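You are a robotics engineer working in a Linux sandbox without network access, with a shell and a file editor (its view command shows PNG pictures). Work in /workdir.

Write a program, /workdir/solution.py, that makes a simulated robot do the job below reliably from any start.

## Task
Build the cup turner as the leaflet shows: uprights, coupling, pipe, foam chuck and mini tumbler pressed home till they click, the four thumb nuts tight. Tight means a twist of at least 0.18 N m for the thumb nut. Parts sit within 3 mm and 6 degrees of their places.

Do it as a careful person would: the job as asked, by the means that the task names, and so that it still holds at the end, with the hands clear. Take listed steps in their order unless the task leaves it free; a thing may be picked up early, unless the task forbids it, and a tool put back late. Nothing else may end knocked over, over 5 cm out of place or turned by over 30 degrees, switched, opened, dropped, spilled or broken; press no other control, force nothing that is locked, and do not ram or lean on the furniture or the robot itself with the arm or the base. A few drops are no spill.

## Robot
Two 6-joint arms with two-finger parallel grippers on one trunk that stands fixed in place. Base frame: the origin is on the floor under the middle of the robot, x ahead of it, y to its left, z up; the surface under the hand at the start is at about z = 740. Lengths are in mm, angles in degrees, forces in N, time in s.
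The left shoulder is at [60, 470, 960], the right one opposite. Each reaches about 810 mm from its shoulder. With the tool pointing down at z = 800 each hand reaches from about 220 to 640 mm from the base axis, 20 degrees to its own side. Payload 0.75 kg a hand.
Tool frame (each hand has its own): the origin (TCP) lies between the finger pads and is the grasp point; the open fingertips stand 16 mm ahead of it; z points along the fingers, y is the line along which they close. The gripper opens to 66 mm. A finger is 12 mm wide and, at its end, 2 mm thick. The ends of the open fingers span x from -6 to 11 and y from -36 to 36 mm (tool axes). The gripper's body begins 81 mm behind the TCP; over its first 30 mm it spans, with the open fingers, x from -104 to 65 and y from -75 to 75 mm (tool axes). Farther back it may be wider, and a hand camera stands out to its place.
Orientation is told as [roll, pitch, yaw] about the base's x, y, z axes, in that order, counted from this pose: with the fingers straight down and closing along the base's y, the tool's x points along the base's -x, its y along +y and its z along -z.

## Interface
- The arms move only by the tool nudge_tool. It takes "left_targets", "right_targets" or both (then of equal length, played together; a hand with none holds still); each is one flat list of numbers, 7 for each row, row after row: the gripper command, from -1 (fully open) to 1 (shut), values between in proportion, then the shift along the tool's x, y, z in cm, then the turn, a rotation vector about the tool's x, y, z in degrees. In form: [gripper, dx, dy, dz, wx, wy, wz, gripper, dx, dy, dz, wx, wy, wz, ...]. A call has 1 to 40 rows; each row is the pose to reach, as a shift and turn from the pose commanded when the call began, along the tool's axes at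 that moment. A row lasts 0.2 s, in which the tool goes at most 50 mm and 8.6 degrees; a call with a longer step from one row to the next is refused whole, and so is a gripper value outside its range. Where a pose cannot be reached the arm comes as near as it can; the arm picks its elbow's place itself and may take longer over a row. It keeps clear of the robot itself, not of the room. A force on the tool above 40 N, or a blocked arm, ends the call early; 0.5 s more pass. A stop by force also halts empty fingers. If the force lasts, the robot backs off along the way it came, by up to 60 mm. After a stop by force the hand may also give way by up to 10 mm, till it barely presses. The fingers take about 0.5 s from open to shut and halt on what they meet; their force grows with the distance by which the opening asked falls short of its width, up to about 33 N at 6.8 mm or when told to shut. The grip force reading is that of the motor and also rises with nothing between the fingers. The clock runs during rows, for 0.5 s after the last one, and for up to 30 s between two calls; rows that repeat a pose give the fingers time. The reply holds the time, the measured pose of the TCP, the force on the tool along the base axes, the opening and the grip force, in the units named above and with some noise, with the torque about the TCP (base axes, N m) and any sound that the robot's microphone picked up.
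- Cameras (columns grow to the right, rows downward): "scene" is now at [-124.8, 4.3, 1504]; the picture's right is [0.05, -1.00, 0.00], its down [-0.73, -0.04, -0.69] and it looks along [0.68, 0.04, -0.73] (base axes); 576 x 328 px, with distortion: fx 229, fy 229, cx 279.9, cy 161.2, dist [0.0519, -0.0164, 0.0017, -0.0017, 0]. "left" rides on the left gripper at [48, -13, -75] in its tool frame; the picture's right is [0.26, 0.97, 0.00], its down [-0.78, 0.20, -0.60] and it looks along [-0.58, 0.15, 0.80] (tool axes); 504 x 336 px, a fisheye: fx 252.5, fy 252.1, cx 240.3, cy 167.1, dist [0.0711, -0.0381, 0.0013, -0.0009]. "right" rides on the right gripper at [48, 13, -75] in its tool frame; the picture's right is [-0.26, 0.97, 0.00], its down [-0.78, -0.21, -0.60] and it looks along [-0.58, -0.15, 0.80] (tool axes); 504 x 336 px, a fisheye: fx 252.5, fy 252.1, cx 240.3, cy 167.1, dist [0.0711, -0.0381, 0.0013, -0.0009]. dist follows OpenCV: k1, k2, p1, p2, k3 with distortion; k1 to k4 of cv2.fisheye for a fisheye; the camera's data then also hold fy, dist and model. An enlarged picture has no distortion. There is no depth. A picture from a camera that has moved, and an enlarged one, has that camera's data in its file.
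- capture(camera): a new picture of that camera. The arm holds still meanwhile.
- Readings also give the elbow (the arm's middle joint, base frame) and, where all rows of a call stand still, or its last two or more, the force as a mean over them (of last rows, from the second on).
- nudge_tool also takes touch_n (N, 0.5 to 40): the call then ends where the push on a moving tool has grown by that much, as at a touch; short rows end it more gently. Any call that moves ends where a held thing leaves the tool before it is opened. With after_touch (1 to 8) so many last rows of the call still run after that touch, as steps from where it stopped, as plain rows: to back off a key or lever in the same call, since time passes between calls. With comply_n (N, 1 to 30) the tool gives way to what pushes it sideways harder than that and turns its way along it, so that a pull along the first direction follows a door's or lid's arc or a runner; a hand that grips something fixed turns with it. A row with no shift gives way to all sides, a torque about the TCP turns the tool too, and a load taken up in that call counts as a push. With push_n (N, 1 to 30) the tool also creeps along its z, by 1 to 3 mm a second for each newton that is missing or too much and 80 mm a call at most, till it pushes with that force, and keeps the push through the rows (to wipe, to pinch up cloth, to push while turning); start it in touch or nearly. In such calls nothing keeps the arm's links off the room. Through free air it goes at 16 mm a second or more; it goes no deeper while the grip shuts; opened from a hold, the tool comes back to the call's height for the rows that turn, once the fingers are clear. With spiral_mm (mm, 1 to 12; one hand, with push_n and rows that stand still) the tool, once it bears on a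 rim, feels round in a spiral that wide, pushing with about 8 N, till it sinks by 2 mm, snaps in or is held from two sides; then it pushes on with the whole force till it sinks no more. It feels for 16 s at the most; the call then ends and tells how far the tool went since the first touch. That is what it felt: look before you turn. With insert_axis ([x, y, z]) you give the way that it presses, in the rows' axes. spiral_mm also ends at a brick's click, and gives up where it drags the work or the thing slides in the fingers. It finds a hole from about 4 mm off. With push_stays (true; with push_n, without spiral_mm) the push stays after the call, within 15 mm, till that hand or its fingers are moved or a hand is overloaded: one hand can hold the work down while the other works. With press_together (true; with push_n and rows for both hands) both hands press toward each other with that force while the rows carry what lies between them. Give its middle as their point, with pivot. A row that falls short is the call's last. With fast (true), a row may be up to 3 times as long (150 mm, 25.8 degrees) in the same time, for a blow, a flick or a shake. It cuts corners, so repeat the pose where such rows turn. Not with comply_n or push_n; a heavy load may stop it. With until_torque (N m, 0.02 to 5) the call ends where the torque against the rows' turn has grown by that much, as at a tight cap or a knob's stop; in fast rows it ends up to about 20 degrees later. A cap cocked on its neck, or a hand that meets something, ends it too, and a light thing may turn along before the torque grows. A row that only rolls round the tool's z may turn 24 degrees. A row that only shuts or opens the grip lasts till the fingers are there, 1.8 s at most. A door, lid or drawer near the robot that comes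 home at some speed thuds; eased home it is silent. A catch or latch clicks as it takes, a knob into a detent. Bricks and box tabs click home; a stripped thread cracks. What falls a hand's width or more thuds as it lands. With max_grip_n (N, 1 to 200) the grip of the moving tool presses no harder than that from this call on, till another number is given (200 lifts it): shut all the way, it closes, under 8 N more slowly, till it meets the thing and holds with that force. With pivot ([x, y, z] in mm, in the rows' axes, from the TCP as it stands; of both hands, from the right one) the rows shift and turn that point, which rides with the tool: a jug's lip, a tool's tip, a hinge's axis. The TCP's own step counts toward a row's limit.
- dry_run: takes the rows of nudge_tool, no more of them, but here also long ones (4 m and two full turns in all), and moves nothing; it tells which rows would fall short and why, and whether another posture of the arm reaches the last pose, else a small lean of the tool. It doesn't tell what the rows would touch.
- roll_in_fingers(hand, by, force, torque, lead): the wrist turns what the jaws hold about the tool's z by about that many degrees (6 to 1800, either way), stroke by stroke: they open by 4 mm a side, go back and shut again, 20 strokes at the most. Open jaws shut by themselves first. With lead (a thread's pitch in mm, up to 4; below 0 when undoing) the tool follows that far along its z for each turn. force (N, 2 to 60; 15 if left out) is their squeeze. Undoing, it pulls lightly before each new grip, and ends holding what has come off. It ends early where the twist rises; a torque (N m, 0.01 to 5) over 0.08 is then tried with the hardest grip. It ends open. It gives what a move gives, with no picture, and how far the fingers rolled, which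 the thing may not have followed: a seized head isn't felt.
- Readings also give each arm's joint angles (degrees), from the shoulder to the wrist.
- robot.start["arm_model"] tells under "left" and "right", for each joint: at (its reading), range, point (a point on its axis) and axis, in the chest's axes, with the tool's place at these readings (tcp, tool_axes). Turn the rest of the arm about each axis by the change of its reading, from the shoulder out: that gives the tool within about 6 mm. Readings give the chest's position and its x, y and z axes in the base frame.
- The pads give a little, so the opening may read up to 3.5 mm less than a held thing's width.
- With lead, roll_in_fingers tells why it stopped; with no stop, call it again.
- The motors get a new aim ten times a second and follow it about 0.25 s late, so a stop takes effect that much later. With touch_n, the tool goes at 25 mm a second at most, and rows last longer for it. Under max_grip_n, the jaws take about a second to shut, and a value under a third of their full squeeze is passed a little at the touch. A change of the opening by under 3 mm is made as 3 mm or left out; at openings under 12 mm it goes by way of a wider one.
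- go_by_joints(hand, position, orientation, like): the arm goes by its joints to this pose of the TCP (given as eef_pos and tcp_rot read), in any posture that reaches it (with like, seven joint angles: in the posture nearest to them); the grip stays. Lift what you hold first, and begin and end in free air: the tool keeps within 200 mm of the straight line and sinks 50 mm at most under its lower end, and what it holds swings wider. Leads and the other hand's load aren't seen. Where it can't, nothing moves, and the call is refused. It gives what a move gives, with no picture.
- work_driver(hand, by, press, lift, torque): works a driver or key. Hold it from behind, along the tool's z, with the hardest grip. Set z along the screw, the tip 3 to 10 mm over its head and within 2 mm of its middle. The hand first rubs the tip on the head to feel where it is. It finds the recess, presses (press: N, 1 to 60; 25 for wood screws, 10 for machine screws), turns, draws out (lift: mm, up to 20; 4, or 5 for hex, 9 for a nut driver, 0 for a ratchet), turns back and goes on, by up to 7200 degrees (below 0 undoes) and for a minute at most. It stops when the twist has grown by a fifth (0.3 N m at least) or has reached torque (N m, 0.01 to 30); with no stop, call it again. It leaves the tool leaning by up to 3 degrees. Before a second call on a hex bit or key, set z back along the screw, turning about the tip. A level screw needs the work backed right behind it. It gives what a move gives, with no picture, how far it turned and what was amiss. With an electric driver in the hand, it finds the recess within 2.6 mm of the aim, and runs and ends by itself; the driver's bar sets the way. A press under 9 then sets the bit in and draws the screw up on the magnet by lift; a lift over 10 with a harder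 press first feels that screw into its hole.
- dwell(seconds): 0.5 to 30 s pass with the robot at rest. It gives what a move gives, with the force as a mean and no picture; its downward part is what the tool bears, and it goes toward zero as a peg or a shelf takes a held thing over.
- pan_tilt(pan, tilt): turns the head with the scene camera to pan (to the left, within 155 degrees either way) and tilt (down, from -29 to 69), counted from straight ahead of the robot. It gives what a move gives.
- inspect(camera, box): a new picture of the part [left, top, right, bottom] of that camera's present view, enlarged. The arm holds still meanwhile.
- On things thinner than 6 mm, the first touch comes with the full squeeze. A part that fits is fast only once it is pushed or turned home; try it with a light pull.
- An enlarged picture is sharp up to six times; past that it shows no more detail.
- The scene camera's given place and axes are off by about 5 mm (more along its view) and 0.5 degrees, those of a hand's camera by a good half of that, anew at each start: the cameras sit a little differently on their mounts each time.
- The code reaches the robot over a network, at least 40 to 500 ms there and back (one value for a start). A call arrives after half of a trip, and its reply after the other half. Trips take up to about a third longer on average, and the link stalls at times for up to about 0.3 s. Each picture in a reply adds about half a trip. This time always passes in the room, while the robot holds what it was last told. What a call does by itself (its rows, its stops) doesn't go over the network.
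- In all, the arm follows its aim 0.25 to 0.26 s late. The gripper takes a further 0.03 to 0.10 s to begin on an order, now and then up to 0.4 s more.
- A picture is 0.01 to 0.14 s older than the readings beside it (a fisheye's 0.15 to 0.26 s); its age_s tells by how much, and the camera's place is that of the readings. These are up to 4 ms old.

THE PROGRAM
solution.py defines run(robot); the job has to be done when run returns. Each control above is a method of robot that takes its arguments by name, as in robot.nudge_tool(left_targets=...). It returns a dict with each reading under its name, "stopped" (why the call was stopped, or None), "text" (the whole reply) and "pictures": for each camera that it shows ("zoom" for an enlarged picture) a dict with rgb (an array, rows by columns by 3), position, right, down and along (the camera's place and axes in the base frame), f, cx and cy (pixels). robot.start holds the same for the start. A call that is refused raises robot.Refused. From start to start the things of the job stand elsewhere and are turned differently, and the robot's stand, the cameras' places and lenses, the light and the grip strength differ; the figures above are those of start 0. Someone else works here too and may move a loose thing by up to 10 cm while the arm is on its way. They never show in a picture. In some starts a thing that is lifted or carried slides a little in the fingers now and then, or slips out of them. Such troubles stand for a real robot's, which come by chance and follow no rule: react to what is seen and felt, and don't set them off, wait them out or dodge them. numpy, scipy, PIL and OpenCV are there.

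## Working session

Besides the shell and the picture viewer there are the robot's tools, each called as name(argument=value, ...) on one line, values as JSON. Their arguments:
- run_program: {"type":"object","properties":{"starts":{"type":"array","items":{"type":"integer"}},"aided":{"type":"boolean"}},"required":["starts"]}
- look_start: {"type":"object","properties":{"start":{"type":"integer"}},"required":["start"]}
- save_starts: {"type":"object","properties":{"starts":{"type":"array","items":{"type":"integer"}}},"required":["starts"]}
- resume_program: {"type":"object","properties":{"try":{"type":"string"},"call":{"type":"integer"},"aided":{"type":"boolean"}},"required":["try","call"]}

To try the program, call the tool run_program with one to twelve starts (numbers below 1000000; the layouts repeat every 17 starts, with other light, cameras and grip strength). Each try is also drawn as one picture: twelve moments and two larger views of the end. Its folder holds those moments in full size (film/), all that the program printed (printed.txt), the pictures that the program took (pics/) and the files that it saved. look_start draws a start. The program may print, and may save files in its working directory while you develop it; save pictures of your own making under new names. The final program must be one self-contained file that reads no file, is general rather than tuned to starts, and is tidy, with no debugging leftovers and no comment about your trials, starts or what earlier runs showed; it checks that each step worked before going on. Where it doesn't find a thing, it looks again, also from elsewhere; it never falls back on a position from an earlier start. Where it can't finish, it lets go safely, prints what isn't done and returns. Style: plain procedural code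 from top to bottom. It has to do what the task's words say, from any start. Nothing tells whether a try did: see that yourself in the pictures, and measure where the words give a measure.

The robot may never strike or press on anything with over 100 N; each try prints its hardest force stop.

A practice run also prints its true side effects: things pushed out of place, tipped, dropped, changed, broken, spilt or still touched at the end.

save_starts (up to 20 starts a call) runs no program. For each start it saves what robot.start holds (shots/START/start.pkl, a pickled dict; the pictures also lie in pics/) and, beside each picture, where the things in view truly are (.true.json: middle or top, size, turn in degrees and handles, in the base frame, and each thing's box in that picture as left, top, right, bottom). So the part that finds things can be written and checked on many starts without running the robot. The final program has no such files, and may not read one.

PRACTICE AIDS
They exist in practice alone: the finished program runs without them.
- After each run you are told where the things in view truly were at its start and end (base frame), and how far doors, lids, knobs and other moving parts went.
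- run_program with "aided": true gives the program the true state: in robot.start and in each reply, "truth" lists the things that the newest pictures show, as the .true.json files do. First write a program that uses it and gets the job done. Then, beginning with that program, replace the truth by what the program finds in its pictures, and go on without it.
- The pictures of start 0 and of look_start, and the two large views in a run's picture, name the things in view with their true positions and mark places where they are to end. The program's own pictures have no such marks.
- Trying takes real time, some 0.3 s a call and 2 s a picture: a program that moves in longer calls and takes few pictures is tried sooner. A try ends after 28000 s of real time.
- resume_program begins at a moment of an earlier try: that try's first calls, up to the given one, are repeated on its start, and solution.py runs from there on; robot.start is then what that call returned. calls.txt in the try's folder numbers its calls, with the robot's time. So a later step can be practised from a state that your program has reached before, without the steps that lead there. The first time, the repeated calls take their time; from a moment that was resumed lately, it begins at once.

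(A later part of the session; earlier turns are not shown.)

```bash
cd /workdir; sed -n '/=== SEAT 1/,/=== SEAT 2/p' runs/051_start217/log.txt | cut -c1-230 | head -150
```

```text
[128 338s] === SEAT 1 cord peg
[128 338s] station [467.1 154.6 739.4] base [467.1 154.6 739.4] -90
[128 338s] PLAN cord peg right w 8 firm here tcp [ 550.9 -302.7  818.5] z [0.0, 0.0, -1.0] x [-0.27, 0.96, 0.0] 8.2s
[131 355s]   #101 cord peg right sc 0.71 su 2 [ 1.1  0.2  1.7  0.2 -0.1 -0.4] 0.4s
[132 357s]   settle 1 [-0.8 -0.5 -0.8 -0.1  0.2 -0.1]
[133 359s]   settle 0 [-0.1  0.1 -0.2 -0.   0.1 -0.1]
[134 361s]   shut tcp [ 552.3 -302.5  819.8] F [3.5 1.1 0.8] M [-0.02, 0.13, 0.02] w 6.6 g 32.6
[135 362s] PLAN cord peg right w 8 firm air tcp [493.2 -22.8 939.4] z [0.0, 1.0, 0.0] x [1.0, -0.0, -0.0] 10.4s
[137 378s]   #102 cord peg right sc 0.43 su 1 [ 0.2 -0.8 -0.1 -0.   0.   0.5] 0.3s
[137 378s]   #103 cord peg right sc 0.42 su 0 [ 0.4 -1.2 -0.1  0.   0.   0.6] 0.5s
[137 378s]   held seen True [   6.3    0.8   -1.     0.7   -0.1 -165. ]
[137 378s] PLAN cord peg left w 8 firm air tcp [493.2  42.1 947.3] z [0.01, -1.0, 0.0] x [0.97, 0.01, 0.26] 1.4s
[139 387s]   #104 cord peg left sc 0.56 su 1 [-0.   1.6  1.9  0.2 -0.1 -0.6] 0.3s
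[141 391s]   settle 2 [-0.9 -0.  -0.5 -0.1  0.   0. ]
[143 394s]   settle 1 [ 0.4 -0.2 -0.5 -0.4  0.3 -0.1]
[144 396s]   shut tcp [493.7  43.7 949. ] F [-0.6  0.6  0.1] M [-0.11, -0.02, 0.0] w 6.6 g 33.0
[146 399s] PLAN cord peg left w 8 firm seat tcp [421.3 221.1 816.5] z [0.01, -0.0, -1.0] x [-0.96, 0.26, -0.01] 1.3s
[149 413s]   #105 base+ left sc 0.71 su 1 [ 0.3  0.5 -1.2 -0.   0.   0. ] 0.5s
[149 413s]   #106 cord peg left sc 0.30 su 9 [-1.8  1.1  1.3 -0.4  2.3  0. ] 0.2s
[149 413s]   #107 cord peg left sc 0.34 su 5 [-2.5  1.1  6.5  0.  -2.7  0. ] 0.4s
[149 413s]   #108 cord peg left sc 0.33 su 3 [-2.8  1.1  7.1  0.  -2.9  0. ] 0.5s
[149 413s]   #109 cord peg left sc 0.34 su 13 [  5.7  -1.5   0.9  -7.2 -20.    0.2] 0.3s
[149 413s]   #110 cord peg left sc 0.12 su 8 [-11.8   3.4  -3.5   5.3  16.6   0. ] 0.2s
[149 413s]   #111 cord peg left sc 0.12 su 9 [  7.1  -1.7   6.   -4.1 -12.6   0.5] 0.2s
[149 413s]   #112 cord peg left sc 0.20 su 15 [ 6.2 -1.5  7.7  3.5 14.7 -0.3] 0.1s
[149 413s]   #113 cord peg left sc 0.04 su 0 [-1.1  0.3  0.8  0.   0.2  0. ] 0.2s
[149 413s]   #114 cord peg left sc 0.08 su 1 [ 2.7 -0.8 -4.7  0.3  1.1 -0. ] 0.1s
[149 413s]   held seen True [   3.1    0.3   66.3 -173.7   46.7    4.5]
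[150 418s]   settle 1 [-0.1 -0.1 -0.5 -0.   0.2 -0. ]
[151 418s]   #115 base+ left sc 0.71 su 1 [ 0.  -0.5 -1.1 -0.2 -0.  -0.1] 0.3s
[151 418s]   #116 cord peg left sc 0.32 su 3 [-0.8 -0.  -0.4 -0.2  2.3  0.1] 0.2s
[151 418s]   #117 cord peg left sc 0.33 su 2 [-0.3  0.  -1.3 -0.2  2.6  0.1] 0.2s
[151 418s]   #118 cord peg left sc 0.34 su 1 [-0.2  0.  -1.4 -0.3  2.7  0.1] 0.4s
[151 418s]   #119 cord peg left sc 0.20 su 6 [ 10.8  -2.9   0.5  -4.1 -15.3  -0.2] 0.2s
[151 418s]   #120 cord peg left sc 0.28 su 11 [-8.2  2.4  1.   6.6 19.7  0.4] 0.3s
[151 418s]   #121 cord peg left sc 0.15 su 15 [ 13.3  -3.5   3.7  -6.1 -20.3   0.1] 0.4s
[151 418s]   #122 cord peg left sc 0.14 su 5 [ 7.2 -2.   2.4  1.6  5.7  0.1] 0.3s
[151 418s]   #123 cord peg left sc 0.01 su 0 [ 0.3 -0.1 -0.6 -0.3 -1.   0.1] 0.4s
[151 418s]   #124 cord peg left sc 0.03 su 3 [-7.6  2.1 -1.8 -0.5 -1.6 -0.2] 0.2s
[151 418s]   held seen True [   5.1   -0.4   66.7 -173.3   46.8    8.1]
[160 434s]   settle 9 [-0.6  0.4  0.9  0.   2.1 -0.2]
[161 434s]   #125 base+ left sc 0.71 su 1 [ 0.3  0.2 -1.  -0.1 -0.2  0.1] 0.4s
[161 434s]   #126 cord peg left sc 0.34 su 2 [-0.7 -0.1 -0.4 -0.2  1.9  0.1] 0.2s
[161 434s]   #127 cord peg left sc 0.35 su 1 [-0.3 -0.  -1.2 -0.2  2.3  0.1] 0.3s
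[161 434s]   #128 cord peg left sc 0.35 su 1 [-0.3 -0.  -1.3 -0.2  2.3  0.1] 0.6s
[161 434s]   #129 cord peg left sc 0.36 su 9 [  8.6  -2.4  -3.9  -6.8 -21.7  -0.3] 0.3s
[161 434s]   #130 cord peg left sc 0.26 su 9 [-8.9  2.4 -0.5  6.5 22.5  0.4] 0.3s
[161 434s]   #131 cord peg left sc 0.14 su 11 [ 11.5  -3.    1.8  -5.4 -18.5  -0.1] 0.3s
[161 434s]   #132 cord peg left sc 0.15 su 4 [ 6.7 -1.9  2.3  1.8  5.5  0.3] 0.1s
[161 434s]   #133 cord peg left sc 0.02 su 0 [ 0.9 -0.3 -1.6 -0.6 -1.8  0.2] 0.2s
[161 434s]   #134 cord peg left sc 0.13 su 10 [11.5 -3.3  5.5  1.7  5.9  0.3] 0.1s
[161 434s]   held seen True [   6.9   -1.    67.  -172.9   46.8   11.1]
[163 440s]   settle 2 [ 0.6 -0.   0.6  0.1 -0.4 -0. ]
[164 440s]   #135 base+ left sc 0.64 su 0 [-0.4 -0.1 -0.7 -0.1  0.1  0. ] 0.4s
[164 440s]   #136 cord peg left sc 0.34 su 3 [-0.7 -0.1 -0.4 -0.2  2.1  0.1] 0.2s
[164 440s]   #137 cord peg left sc 0.40 su 4 [-0.3 -0.1 -2.1 -0.2  4.3  0.2] 0.4s
[164 440s]   #138 cord peg left sc 0.40 su 3 [ 0.  -0.  -2.6 -0.2  4.5  0.3] 0.8s
[164 440s]   #139 cord peg left sc 0.40 su 10 [  9.1  -2.4  -4.8  -6.8 -19.5  -0.8] 0.3s
[164 440s]   #140 cord peg left sc 0.28 su 9 [-9.   2.5 -0.3  6.5 21.2  1. ] 0.2s
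[164 440s]   #141 cord peg left sc 0.11 su 8 [ 10.6  -2.8  -1.7  -5.  -17.6  -0.6] 0.3s
[164 440s]   #142 cord peg left sc 0.32 su 12 [ 8.9 -2.7  4.4  3.4 10.9  0.8] 0.2s
[164 440s]   #143 cord peg left sc 0.05 su 6 [11.6 -3.2 -1.8 -1.4 -5.3 -0.3] 0.4s
[164 440s]   #144 cord peg left sc 0.18 su 11 [10.9 -3.4  8.5  0.8  2.4  0.7] 0.3s
[164 440s]   held seen True [   8.7   -1.7   67.3 -172.5   46.8   14.3]
[165 445s]   push n2 f0 miss [0.1 0.6 1.9 0.1 0.1 0. ] tcp [420.8 219.8 829.6] F [ 1.2 -2.2  7.2]
[166 446s]   push n2 f0 miss [ 2.3 -0.4  4.8  0.  -0.6 -0.4] tcp [422.2 219.1 829.4] F [-0.9  0.6 12.2]
[167 450s]   push n13 f4 miss [ 0.1 -0.6  1.4 -0.2  0.   0.2] tcp [420.8 219.1 829.8] F [ 5.2 -3.3  1.5]
[168 451s]   push n1 f4 miss [ 0.4 -0.3  2.1  0.  -0.3 -0.2] tcp [420.7 219.1 829.4] F [ 0.6 -1.  12.9]
[169 454s]   push n13 f8 miss [-1.3 -0.2  0.9 -0.2  0.1  0.3] tcp [419.5 219.5 829.3] F [ 6.8 -3.9  1.4]
[170 455s]   push n1 f8 miss [ 0.3 -0.5  2.2 -0.3 -0.2 -0. ] tcp [420.7 219.3 829. ] F [-5.6  2.3 10.3]
[171 459s]   push n13 f12 miss [-4.2 -0.8 -4.4 -0.2  0.6  0.1] tcp [417.2 218.8 823.5] F [ 6.1 -5.1  0.2]
[172 460s]   work_in left 8.3 tcp [417.1 218.8 823.6] F [ 0.7  0.6 -1.2] M [0.04, 0.05, -0.01] w 6.6 g 33.6
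[173 462s]   back_out tcp [421.3 219.4 836.9] F [-1.1  0.2  0.4] M [-0.09, -0.14, -0.03] w 6.6 g 32.9
[173 462s] PRINT Setback: the cord peg did not go in.
[175 464s] PLAN cord peg left w 8 firm seat tcp [420.8 220.  816. ] z [0.13, 0.09, -0.99] x [-0.96, -0.24, -0.15] 1.1s
[177 468s]   #145 base+ left sc 0.76 su 2 [ 0.2  0.6 -1.1  0.4  0.1  0. ] 0.4s
[177 468s]   #146 cord peg left sc 0.32 su 7 [-1.3  0.   1.7 -0.5  3.5  0.2] 0.2s
[177 468s]   #147 cord peg left sc 0.30 su 1 [-2.2 -0.6  1.6 -1.6  5.4  0.3] 0.4s
[177 468s]   #148 cord peg left sc 0.30 su 0 [-2.3 -0.6  1.5 -1.8  5.7  0.4] 0.6s
[177 468s]   #149 cord peg left sc 0.27 su 6 [  6.6   1.8  -1.7   3.1 -15.6  -0.7] 0.2s
[177 468s]   #150 cord peg left sc 0.02 su 0 [-0.7 -0.3  1.5 -0.2  0.7  0. ] 0.2s
[177 468s]   #151 cord peg left sc 0.10 su 0 [ 0.8  0.1  0.  -0.3  1.   0.1] 0.4s
[177 468s]   #152 cord peg left sc 0.19 su 5 [ 3.5  0.7  1.6 -2.7 11.4  0.9] 0.3s
[177 468s]   #153 cord peg left sc 0.09 su 8 [12.6  3.1  2.9 -0.   0.1 -0.1] 0.5s
[177 468s]   #154 cord peg left sc 0.10 su 12 [ 6.8  1.3  9.8 -2.6  9.2  0.2] 0.3s
[177 468s]   held seen True [ 11.7  -1.1  65.3 172.1 -46.7 -19.4]
[179 474s]   settle 2 [-0.  -0.7  0.8  0.   0.1 -0. ]
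[180 474s]   #155 base+ left sc 0.79 su 1 [-0.1 -0.4 -0.6  0.3 -0.  -0. ] 0.4s
[180 474s]   #156 cord peg left sc 0.34 su 1 [-0.7 -0.3 -0.2 -0.4  1.6  0.1] 0.1s
[180 474s]   #157 cord peg left sc 0.34 su 0 [-0.5 -0.2 -0.3 -0.5  1.4  0.1] 0.2s
[180 474s]   #158 cord peg left sc 0.34 su 0 [-0.5 -0.2 -0.3 -0.5  1.5  0.1] 0.4s
[180 474s]   #159 cord peg left sc 0.26 su 6 [  7.7   2.2  -4.4   4.2 -17.3  -0.9] 0.2s
[180 474s]   #160 cord peg left sc 0.16 su 1 [ 1.8  0.5 -0.4 -1.3  5.1  0.3] 0.2s
[180 474s]   #161 cord peg left sc 0.15 su 8 [ 10.2   2.6   4.8   3.2 -12.3  -0.6] 0.2s
[180 474s]   #162 cord peg left sc 0.20 su 6 [ 2.7  0.7 -1.5 -3.7 14.8  1. ] 0.1s
[180 474s]   #163 cord peg left sc 0.08 su 5 [10.3  2.8 -1.8  2.  -8.  -0.2] 0.2s
[180 474s]   #164 cord peg left sc 0.22 su 19 [15.1  3.5  7.  -2.6 10.3  0.9] 0.1s
[180 474s]   held seen True [ 13.4  -1.2  65.1 171.4 -46.6 -21.8]
[187 486s]   settle 7 [ 0.7 -0.3  0.5 -0.2  1.2 -0.1]
[188 486s]   #165 base+ left sc 0.76 su 1 [ 0.1 -0.3 -1.   0.3 -0.1  0. ] 0.3s
[188 486s]   #166 cord peg left sc 0.31 su 0 [ 0.   0.1 -0.1 -0.   0.1 -0. ] 0.2s
[188 486s]   #167 cord peg left sc 0.32 su 0 [-0.3  0.  -0.9 -0.9  2.3  0.1] 0.3s
[188 486s]   #168 cord peg left sc 0.32 su 0 [-0.2  0.1 -1.6 -1.5  4.   0.3] 0.6s
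[188 486s]   #169 cord peg left sc 0.32 su 7 [  8.5   2.5  -4.    4.8 -20.   -1. ] 0.3s
[188 486s]   #170 cord peg left sc 0.24 su 8 [-8.4 -2.1  1.2 -3.9 18.2  1.1] 0.3s
[188 486s]   #171 cord peg left sc 0.15 su 8 [  9.5   2.5   3.9   3.2 -12.7  -0.6] 0.3s
[188 486s]   #172 cord peg left sc 0.22 su 5 [ 3.5  0.9 -1.  -3.4 12.9  0.7] 0.2s
[188 486s]   #173 cord peg left sc 0.08 su 5 [10.   2.6 -2.   1.8 -7.2 -0.1] 0.3s
[188 486s]   #174 cord peg left sc 0.16 su 9 [ 6.8  1.4  6.8 -2.4  9.7  0.7] 0.3s
[188 486s]   held seen True [ 13.4  -1.1  65.2 171.3 -46.5 -22. ]
[189 491s]   push n2 f0 miss [ 0.7  1.2  0.7  0.4  0.  -0.4] tcp [420.5 220.4 828.3] F [ 2.8 -2.6  5. ]
[190 493s]   push n2 f0 miss [ 2.3 -0.6  4.2 -0.1 -0.5 -0.2] tcp [421.4 219.2 827.5] F [-0.8  0.6 16.3]
[191 496s]   push n13 f4 miss [ 0.1  1.1  1.5  0.  -0.2  0.2] tcp [419.6 220.7 828. ] F [ 4.3 -4.5  1.1]
[192 498s]   push n1 f4 miss [ 0.9 -0.2  2.2 -0.1 -0.3  0.3] tcp [420.4 219.6 827.7] F [-5.8  4.9  9.5]
[193 501s]   push n13 f8 miss [-0.2  2.   1.1  0.1  0.1  0.1] tcp [419.7 221.4 827.8] F [ 4.3 -3.3  0.4]
[194 502s]   push n2 f8 miss [ 1.1  0.9  2.1  0.3 -0.3 -0.3] tcp [420.5 220.1 827.3] F [-6.   5.5 10.6]
[195 506s]   push n13 f12 miss [ 0.1  1.7  0.8 -0.  -0.1  0. ] tcp [419.7 221.4 827.1] F [ 5.7 -4.6  3.3]
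[196 507s]   work_in left 13.1 tcp [419.4 221.4 827.1] F [-0.8 -0.3 -0.4] M [-0.08, -0.14, -0.07] w 6.6 g 32.6
[197 509s]   back_out tcp [419.7 219.6 836. ] F [ 2.2 -3.   1.7] M [0.08, 0.11, 0.06] w 6.6 g 33.4
[197 509s] PRINT Setback: the cord peg did not go in.
[199 511s] PLAN cord peg left w 8 firm seat tcp [419.9 219.8 814.8] z [0.14, 0.21, -0.97] x [-0.7, -0.68, -0.24] 1.1s
[201 514s]   #175 base+ left sc 0.72 su 0 [-0.4 -0.1 -0.1  0.1  0.   0. ] 0.4s
[201 514s]   #176 cord peg left sc 0.32 su 3 [-0.1  0.1  1.5 -0.1  0.7  0. ] 0.1s
[201 514s]   #177 cord peg left sc 0.31 su 1 [-0.5 -0.6  2.4  0.4  0.4 -0. ] 0.2s
[201 514s]   #178 cord peg left sc 0.31 su 1 [-0.6 -0.7  2.6  0.5  0.3 -0. ] 0.5s
[201 514s]   #179 cord peg left sc 0.21 su 3 [ 5.2  4.9  1.   7.4 -7.6 -0.5] 0.2s
[201 514s]   #180 cord peg left sc 0.26 su 11 [ -6.8  -6.7   2.8 -13.1  15.1   1.2] 0.3s
[201 514s]   #181 cord peg left sc 0.14 su 1 [ 2.7  2.7 -3.4  4.7 -4.9 -0.3] 0.2s
[201 514s]   #182 cord peg left sc 0.22 su 9 [ 7.2  6.7  5.3 -4.4  4.6  0.4] 0.1s
[201 514s]   #183 cord peg left sc 0.09 su 7 [ 8.4  8.3 -2.3  4.8 -4.9 -0.1] 0.3s
[201 514s]   #184 cord peg left sc 0.22 su 15 [  7.7   7.3   3.  -11.8  12.1   1.1] 0.2s
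[201 514s]   held seen True [ 13.4  -0.6  63.7 170.7 -46.3 -22.6]
[203 520s]   settle 2 [-0.7 -0.4  0.2 -0.1  0.1 -0.1]
[204 520s]   #185 base+ left sc 0.75 su 2 [ 0.3  0.1 -1.2  0.5 -0.1  0. ] 0.4s
[204 520s]   #186 cord peg left sc 0.46 su 1 [-0.5 -0.8  0.2 -1.1  0.8  0.1] 0.2s
[204 520s]   #187 cord peg left sc 0.47 su 1 [-0.6 -1.   0.4 -1.   0.8  0. ] 0.3s
[204 520s]   held seen True [ 15.   -1.   63.1 170.3 -46.3 -24.8]
[211 531s]   settle 7 [ 0.2 -0.1  2.  -1.1  0.5  0.1]
[212 531s]   #188 base+ left sc 0.76 su 2 [ 0.  -0.  -1.5  0.5 -0.   0. ] 0.2s
[212 531s]   #189 cord peg left sc 0.35 su 0 [-0.1 -0.2  0.2  0.1 -0.1 -0. ] 0.1s
[212 531s]   #190 cord peg left sc 0.37 su 1 [-0.2 -0.3 -1.3 -3.3  2.5  0.2] 0.3s
[212 531s]   #191 cord peg left sc 0.38 su 1 [-0.1 -0.2 -1.4 -3.4  2.6  0.2] 0.6s
[212 531s]   #192 cord peg left sc 0.34 su 5 [  6.2   6.1   1.6   9.4 -10.3  -0.4] 0.3s
[212 531s]   #193 cord peg left sc 0.37 su 10 [ -6.1  -6.2   1.8 -11.9  14.1   0.9] 0.2s
[212 531s]   #194 cord peg left sc 0.09 su 0 [ 0.3  0.2 -1.7  0.8 -0.7 -0.2] 0.2s
[212 531s]   #195 cord peg left sc 0.24 su 12 [ 7.6  7.1 10.  -3.9  3.7  0.1] 0.1s
[212 531s]   #196 cord peg left sc 0.08 su 4 [ 6.   5.9 -1.7  4.3 -4.4 -0. ] 0.2s
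[212 531s]   #197 cord peg left sc 0.29 su 18 [  9.8   9.4   3.8 -11.5  11.9   1. ] 0.1s
[212 531s]   held seen True [ 15.1  -1.   62.9 170.4 -46.3 -24.6]
[213 535s]   push n2 f0 miss [ 1.1  0.5 -0.3  0.2 -0.2 -0.3] tcp [420.7 220.4 826.7] F [-3.9  3.3  1.6]
```

```bash
cd /workdir; cat /tmp/crop.py; cat tools/mont.py; python tools/mont.py /tmp/m.jpg 3 1 $(for n in 104 106 108 116 126 138; do echo runs/051_start217/ov/$n.jpg; done); sed -n '/^def fit_held/,/^def [a-z_]*(.*:$/p' src/*.py; cat src/j_handle.py
```

```text
import sys,pickle,cv2,numpy as np
sys.path.insert(0,'/workdir'); sys.path.insert(0,'/workdir/tools')
import importlib.util
sp=importlib.util.spec_from_file_location('core','/workdir/core.py'); S=importlib.util.module_from_spec(sp); sp.loader.exec_module(S)
import dev
def crop(fn,model=None,T=None,size=300,k=1.25):
    d=dev.replay(S,fn); v=d['view']; m=model or d.get('model') or S.MODELS[d['kind']]; T=d['fit']['pose'] if T is None else T
    px=S.project(v,S.apply(T,m['hull'])); c=(px.max(0)+px.min(0))/2; h=(px.max(0)-px.min(0)).max()/2*k; s=size/(2*h)
    A=np.array([[s,0,size/2-s*c[0]],[0,s,size/2-s*c[1]]]); raw=cv2.warpAffine(np.ascontiguousarray(d['pic']['rgb'][...,::-1]),A,(size,size),flags=cv2.INTER_CUBIC)
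    ov=raw.copy(); kk=S.visible_edges(v,m,T)
    for p in S.project(v,S.apply(T,m['points'][kk])): cv2.circle(ov,tuple(np.round((A@np.r_[p,1])*8).astype(int)),5,(0,255,255),-1,cv2.LINE_AA,3)
    cv2.putText(raw,fn.split('/')[-1][:-4],(3,12),0,0.45,(0,255,255),1)
    return np.vstack([raw,ov])
if __name__=='__main__':
    cv2.imwrite('/tmp/m.jpg',np.hstack([crop(f'/workdir/runs/{sys.argv[1]}/ov/{int(n):03d}.pkl') for n in sys.argv[2:]]))
import sys,cv2,numpy as np
# mont.py out cols scale files...
out,cols,sc=sys.argv[1],int(sys.argv[2]),float(sys.argv[3])
ims=[cv2.imread(f) for f in sys.argv[4:]]
ims=[cv2.resize(i,None,fx=sc,fy=sc,interpolation=cv2.INTER_CUBIC if sc>1 else cv2.INTER_AREA) for i in ims]
for i,f in zip(ims,sys.argv[4:]): cv2.putText(i,f.split('/')[-1][:-4],(3,12),0,0.4,(0,255,255),1)
h=max(i.shape[0] for i in ims);w=max(i.shape[1] for i in ims)
rows=(len(ims)+cols-1)//cols
m=np.zeros((rows*h,cols*w,3),np.uint8)
for k,i in enumerate(ims): m[k//cols*h:k//cols*h+i.shape[0],k%cols*w:k%cols*w+i.shape[1]]=i
cv2.imwrite(out,m)
def fit_held(hand, views):
    """Tells how the held thing sits in the fingers, and whether it was seen there at all.
    It is taken to have slid or swung only if that explains the views much better."""
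    thing, tool, best = arms[hand]["held"], tool_pose(hand), dict(score=0.2)
    model, pads, views = MODELS[thing["kind"]], apply(tool, TIP - 4 * Z), [aimed_at(view, thing) for view in views]
    stages = [(0, 1, 0, 1), (0, 4, 0.1, 0.6), (0, 9, 0.15, 0.4)] + [(s * angle, 4, 0.15, 0.36) for angle in (25, 50, 75) for s in SIDES]
    for angle, slip, gain, enough in stages:
        if best["score"] < enough:
            guess = turn(tool[:3, 1], angle, pads) @ thing["pose"]
            swing = np.r_[np.radians(np.cross(tool[:3, 1], apply(guess, model["middle"]) - pads)), tool[:3, 1]]
            fit = fit_near(views, model, guess, doubt_of((1.2 * slip, 0.3, 1.2 * slip), (0.8, 0.3, 0.8), tool) + np.outer(swing, swing) * (2 * slip) ** 2)
            best = fit if fit["score"] > best["score"] + gain else best
    if "pose" in best:
        thing.update({"pose": best["pose"], "in hand": inverse(tool) @ best["pose"]})
    return best["score"] > 0.3


def has_slid(thing, taken):


# ---------------------------------------------------------------- handling things

SOFT_GRIPS = {"foam chuck": 36.0}       # the opening to ask for, where the full squeeze would flatten a thing


def level(T):
    return shift(*T[:2, 3], world["table"]) @ turn(Z, heading(T))


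def missed(thing, how="is not where it was"):
    thing["misses"].append(middle_of(thing))
    return Lost(f"the {thing['kind']} {how}", thing)


def fit_base(view, doubt=2.0):
    """The pose of the base, with all that is on it, as a view shows it. Each time it was found again, a poorer fit will do."""
    base, fits = the("base"), []
    for spread in (doubt, 4 * doubt):
        fits.append(fit_near([aimed_at(view, base, *mounted())], model_of(base), level(base["pose"]),
                             doubt_of((spread, spread, 1.5), (0.4, 0.4, spread / 2.5))))
        if fits[-1]["score"] > 0.42:
            break
    best = fits[-1] if merit(fits[-1]) > merit(fits[0]) + 0.06 else fits[0]
    misses = misses_near(base, middle_of(base))
    if best["score"] < (0.25 - 0.06 * misses if misses or best["surprise"] < 4 and best is fits[0] else 0.4):
        raise missed(base)
    return best["pose"]


def look_at(hand, thing):
    """Tells from the hand's camera how a loose thing lies."""
    model, middle = MODELS[thing["kind"]], middle_of(thing)
    if thing["kind"] == "base":
        put(thing, fit_base(snap(hand, around(apply(tool_pose(hand), (STANDOFF + 25) * Z), 100)), 3))
        return
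    reach = 8 + reach_of(thing["doubt"])
    view = snap(hand, outline_of(model, thing["pose"], reach))
    fit = fit_near([aimed_at(view, thing)], model, thing["pose"], thing["doubt"] + doubt_of((2.5, 2.5, 1.0), 1))
    if "stopover" not in thing and (fit["score"] < 0.45 or not thing["sure"]):
        fit = search(view, thing, middle, reach + 2, dict(fit, surprise=fit["surprise"] - 12 * (thing["sure"] or thing["kind"] != "thumb nut")))
    if fit["score"] < (0.24 if misses_near(thing, middle) or "stopover" in thing else 0.33):
        raise missed(thing)
    thing.update(pose=fit["pose"], doubt=fit["doubt"], sure=fit["pose"][:3, 2] @ thing["pose"][:3, 2] > 0)


def held_outline(hand):
    """Points that bound the held thing, with room for a swing about the pads."""
    thing = arms[hand]["held"]
    return outline_of(MODELS[thing["kind"]], thing["pose"], 6 + 0.3 * norm(middle_of(thing) - apply(tool_pose(hand), TIP)))


def fit_held(hand, views):
    """Tells how the held thing sits in the fingers, and whether it was seen there at all.
    It is taken to have slid or swung only if that explains the views much better."""
    thing, tool, best = arms[hand]["held"], tool_pose(hand), dict(score=0.2)
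    model, pads, views = MODELS[thing["kind"]], apply(tool, TIP - 4 * Z), [aimed_at(view, thing) for view in views]
    stages = [(0, 1, 0, 1), (0, 4, 0.1, 0.6), (0, 9, 0.15, 0.4)] + [(s * angle, 4, 0.15, 0.36) for angle in (25, 50, 75) for s in SIDES]
    for angle, slip, gain, enough in stages:
        if best["score"] < enough:
            guess = turn(tool[:3, 1], angle, pads) @ thing["pose"]
            swing = np.r_[np.radians(np.cross(tool[:3, 1], apply(guess, model["middle"]) - pads)), tool[:3, 1]]
            fit = fit_near(views, model, guess, doubt_of((1.2 * slip, 0.3, 1.2 * slip), (0.8, 0.3, 0.8), tool) + np.outer(swing, swing) * (2 * slip) ** 2)
            best = fit if fit["score"] > best["score"] + gain else best
    if "pose" in best:
        thing.update({"pose": best["pose"], "in hand": inverse(tool) @ best["pose"]})
    return best["score"] > 0.3


def has_slid(thing, taken):
    return norm(step_between(taken, thing["in hand"], MODELS[thing["kind"]]["middle"]) * [1, 1, 1, 0.6, 0.6, 0.6]) > 5


def holds(hand, kind, grip):
    """Whether the shut fingers stand as far apart as the grip should keep them. On a soft thing they first close till they feel it."""
    arm = arms[hand]
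    while kind in SOFT_GRIPS and arm["squeeze"] < 2 and arm["grip"] < 0.1:
        set_opening(hand, 33 * (1 - arm["grip"]) - 3.2)
    return grip["width"] / 2 < arm["opening"] < grip["width"] + 4 and arm["squeeze"] > 1.2


def check_hold(hand):
    thing = arms[hand]["held"]
    if not holds(hand, thing["kind"], thing["grip"]):
        arms[hand]["held"] = None
        thing.pop("stopover", None)
        raise Lost(f"the {thing['kind']} slipped out", thing)


def withdraw(hand):
    glide(hand, tool_pose(hand) @ shift(0, 0, -STANDOFF), 80)


def let_go(hand):
    """Opens the fingers a little and draws them back."""
    arms[hand]["held"] = None
    set_opening(hand, max(arms[hand]["gripped"], arms[hand]["opening"]) + 10)
    withdraw(hand)


def take(hand, thing, grip, tool, way_out):
    """Looks at a thing from just before a grip and takes it. Where it lies other than thought, it is only looked at."""
    G = inverse(thing["pose"]) @ tool
    arms[hand]["grip"] = 1 - open_width(grip) / 33
    travel(hand, tool @ shift(0, 0, -STANDOFF))
    look_at(hand, thing)
    tools = thing["pose"] @ symmetries(thing["kind"]) @ G
    steps = np.array([step_between(tool, T, np.zeros(3)) for T in tools])
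    best = np.argmin(norm(steps))
    if norm(steps[best, :3]) > 12 or norm(steps[best, 3:]) > 14:
        return
    tool = tools[best]
    try:
        settle(hand, tool @ shift(0, 0, -18), TIP, tool[:3, 2], 1.5, 3)
        glide(hand, tool, 50)
        settle(hand, tool, TIP, tool[:3, 2], 1.0, 1.0)
    except Setback as setback:
        thing["failed"].append(tool)
        raise missed(thing, f"was not reached, as {setback}") from setback
    miss = to_vector(inverse(tool_pose(hand)) @ tool)
    set_opening(hand, SOFT_GRIPS.get(thing["kind"], 0))
    if not holds(hand, thing["kind"], grip):
        thing["failed"].append(tool)
        set_opening(hand, open_width(grip))
        glide(hand, tool @ shift(0, 0, -STANDOFF))
        raise missed(thing, "was missed by the fingers")
    thing.update({"grip": grip, "in hand": from_vector(miss * [1, 0, 1, 0, 1, 0]) @ inverse(tool) @ thing["pose"]})
    arms[hand].update(held=thing, gripped=grip["width"])
    thing.pop("seat", None)
    if thing.pop("stopover", None):
        let_go(other(hand))
    elif way_out.any():
        glide(hand, shift(way_out) @ tool_pose(hand), 50)
        check_hold(hand)
    thing.pop("way out", None)
    if "swings" in grip:
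        follow(hand, through([joints(hand), raised(hand, joints(hand), tool[2, 3] + 110)]), 50)
        check_hold(hand)
        fit_held(hand, [snap(hand, held_outline(hand))])


def set_down(hand, place, tool):
    """Brings the held thing to a stopover: holds it out for the other hand, or stands it on the ground.
    If it has slid on the way, it stays in the hand."""
    thing = arms[hand]["held"]
    kind, taken = thing["kind"], thing["in hand"]
    travel(hand, shift(place["way out"]) @ tool)
    check_hold(hand)
    seen = fit_held(hand, [snap(hand, held_outline(hand))])
    if "divide" in place:
        thing.update(stopover=dict(place, pose=thing["pose"]), doubt=doubt_of(2, 1))
    elif not has_slid(thing, taken):
        tool = tool @ taken @ inverse(thing["in hand"])
        settle(hand, shift(4 * Z) @ tool, apply(thing["in hand"], MODELS[kind]["middle"]), Z, 1.5, 1.2)
        glide(hand, shift(-Z) @ tool, 20, False)
        let_go(hand)
        thing.update(pose=let_down(kind, thing["pose"], -Z), doubt=doubt_of((1.5, 1.5, 0.5), 3), sure=seen)


def put_away(hand):
    """Sets down what a hand holds, wherever there is room for it."""
    thing = arms[hand]["held"]
    if not thing:
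        return
    for place in itertools.chain.from_iterable(stopovers(thing)):
        (cost,), (tool,) = grip_costs(hand, thing, [present_grip(thing)], place)
        if np.isfinite(cost) and "divide" not in place:
            thing.pop("stopover", None)
            set_down(hand, place, tool)
            if not arms[hand]["held"]:
                return
    raise Setback(f"there is no place to put the {thing['kind']}")


def in_the_way(thing):
    """The loose part that keeps the hands from a thing, if there is one."""
    if any(arm["held"] for arm in arms.values()) or easiest_grip(thing):
        return None
    for part in standing_things(thing, the("base"), *mounted()):
        if part["kind"] in GRIPS and easiest_grip(part):
            place, part["pose"] = part["pose"], None
            freed, part["pose"] = easiest_grip(thing), place
            if freed:
                return part
    return None


def set_aside(part):
    hand, grip, tool = easiest_grip(part)
    make_room(hand)
    take(hand, part, grip, tool, 25 * Z)
    put_away(hand)


def bring(thing, seat):
    """Gets a thing into a hand with a grip that fits its seat; gives the hand and its pose at the seat."""
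    for _ in range(14):
        if part := in_the_way(thing):
            set_aside(part)
            continue
        hand, grip, place, tool = plan(thing, seat)
        if "stopover" not in thing:
            make_room(hand)
        if place is seat:
            return hand, tool
        if arms[hand]["held"] is thing:
            set_down(hand, place, tool)
        else:
            take(hand, thing, grip, tool, place["way out"])
    raise Setback(f"the {thing['kind']} could not be brought to its place")


def make_room(hand):
    if not arms[other(hand)]["held"]:
        park(other(hand))
```

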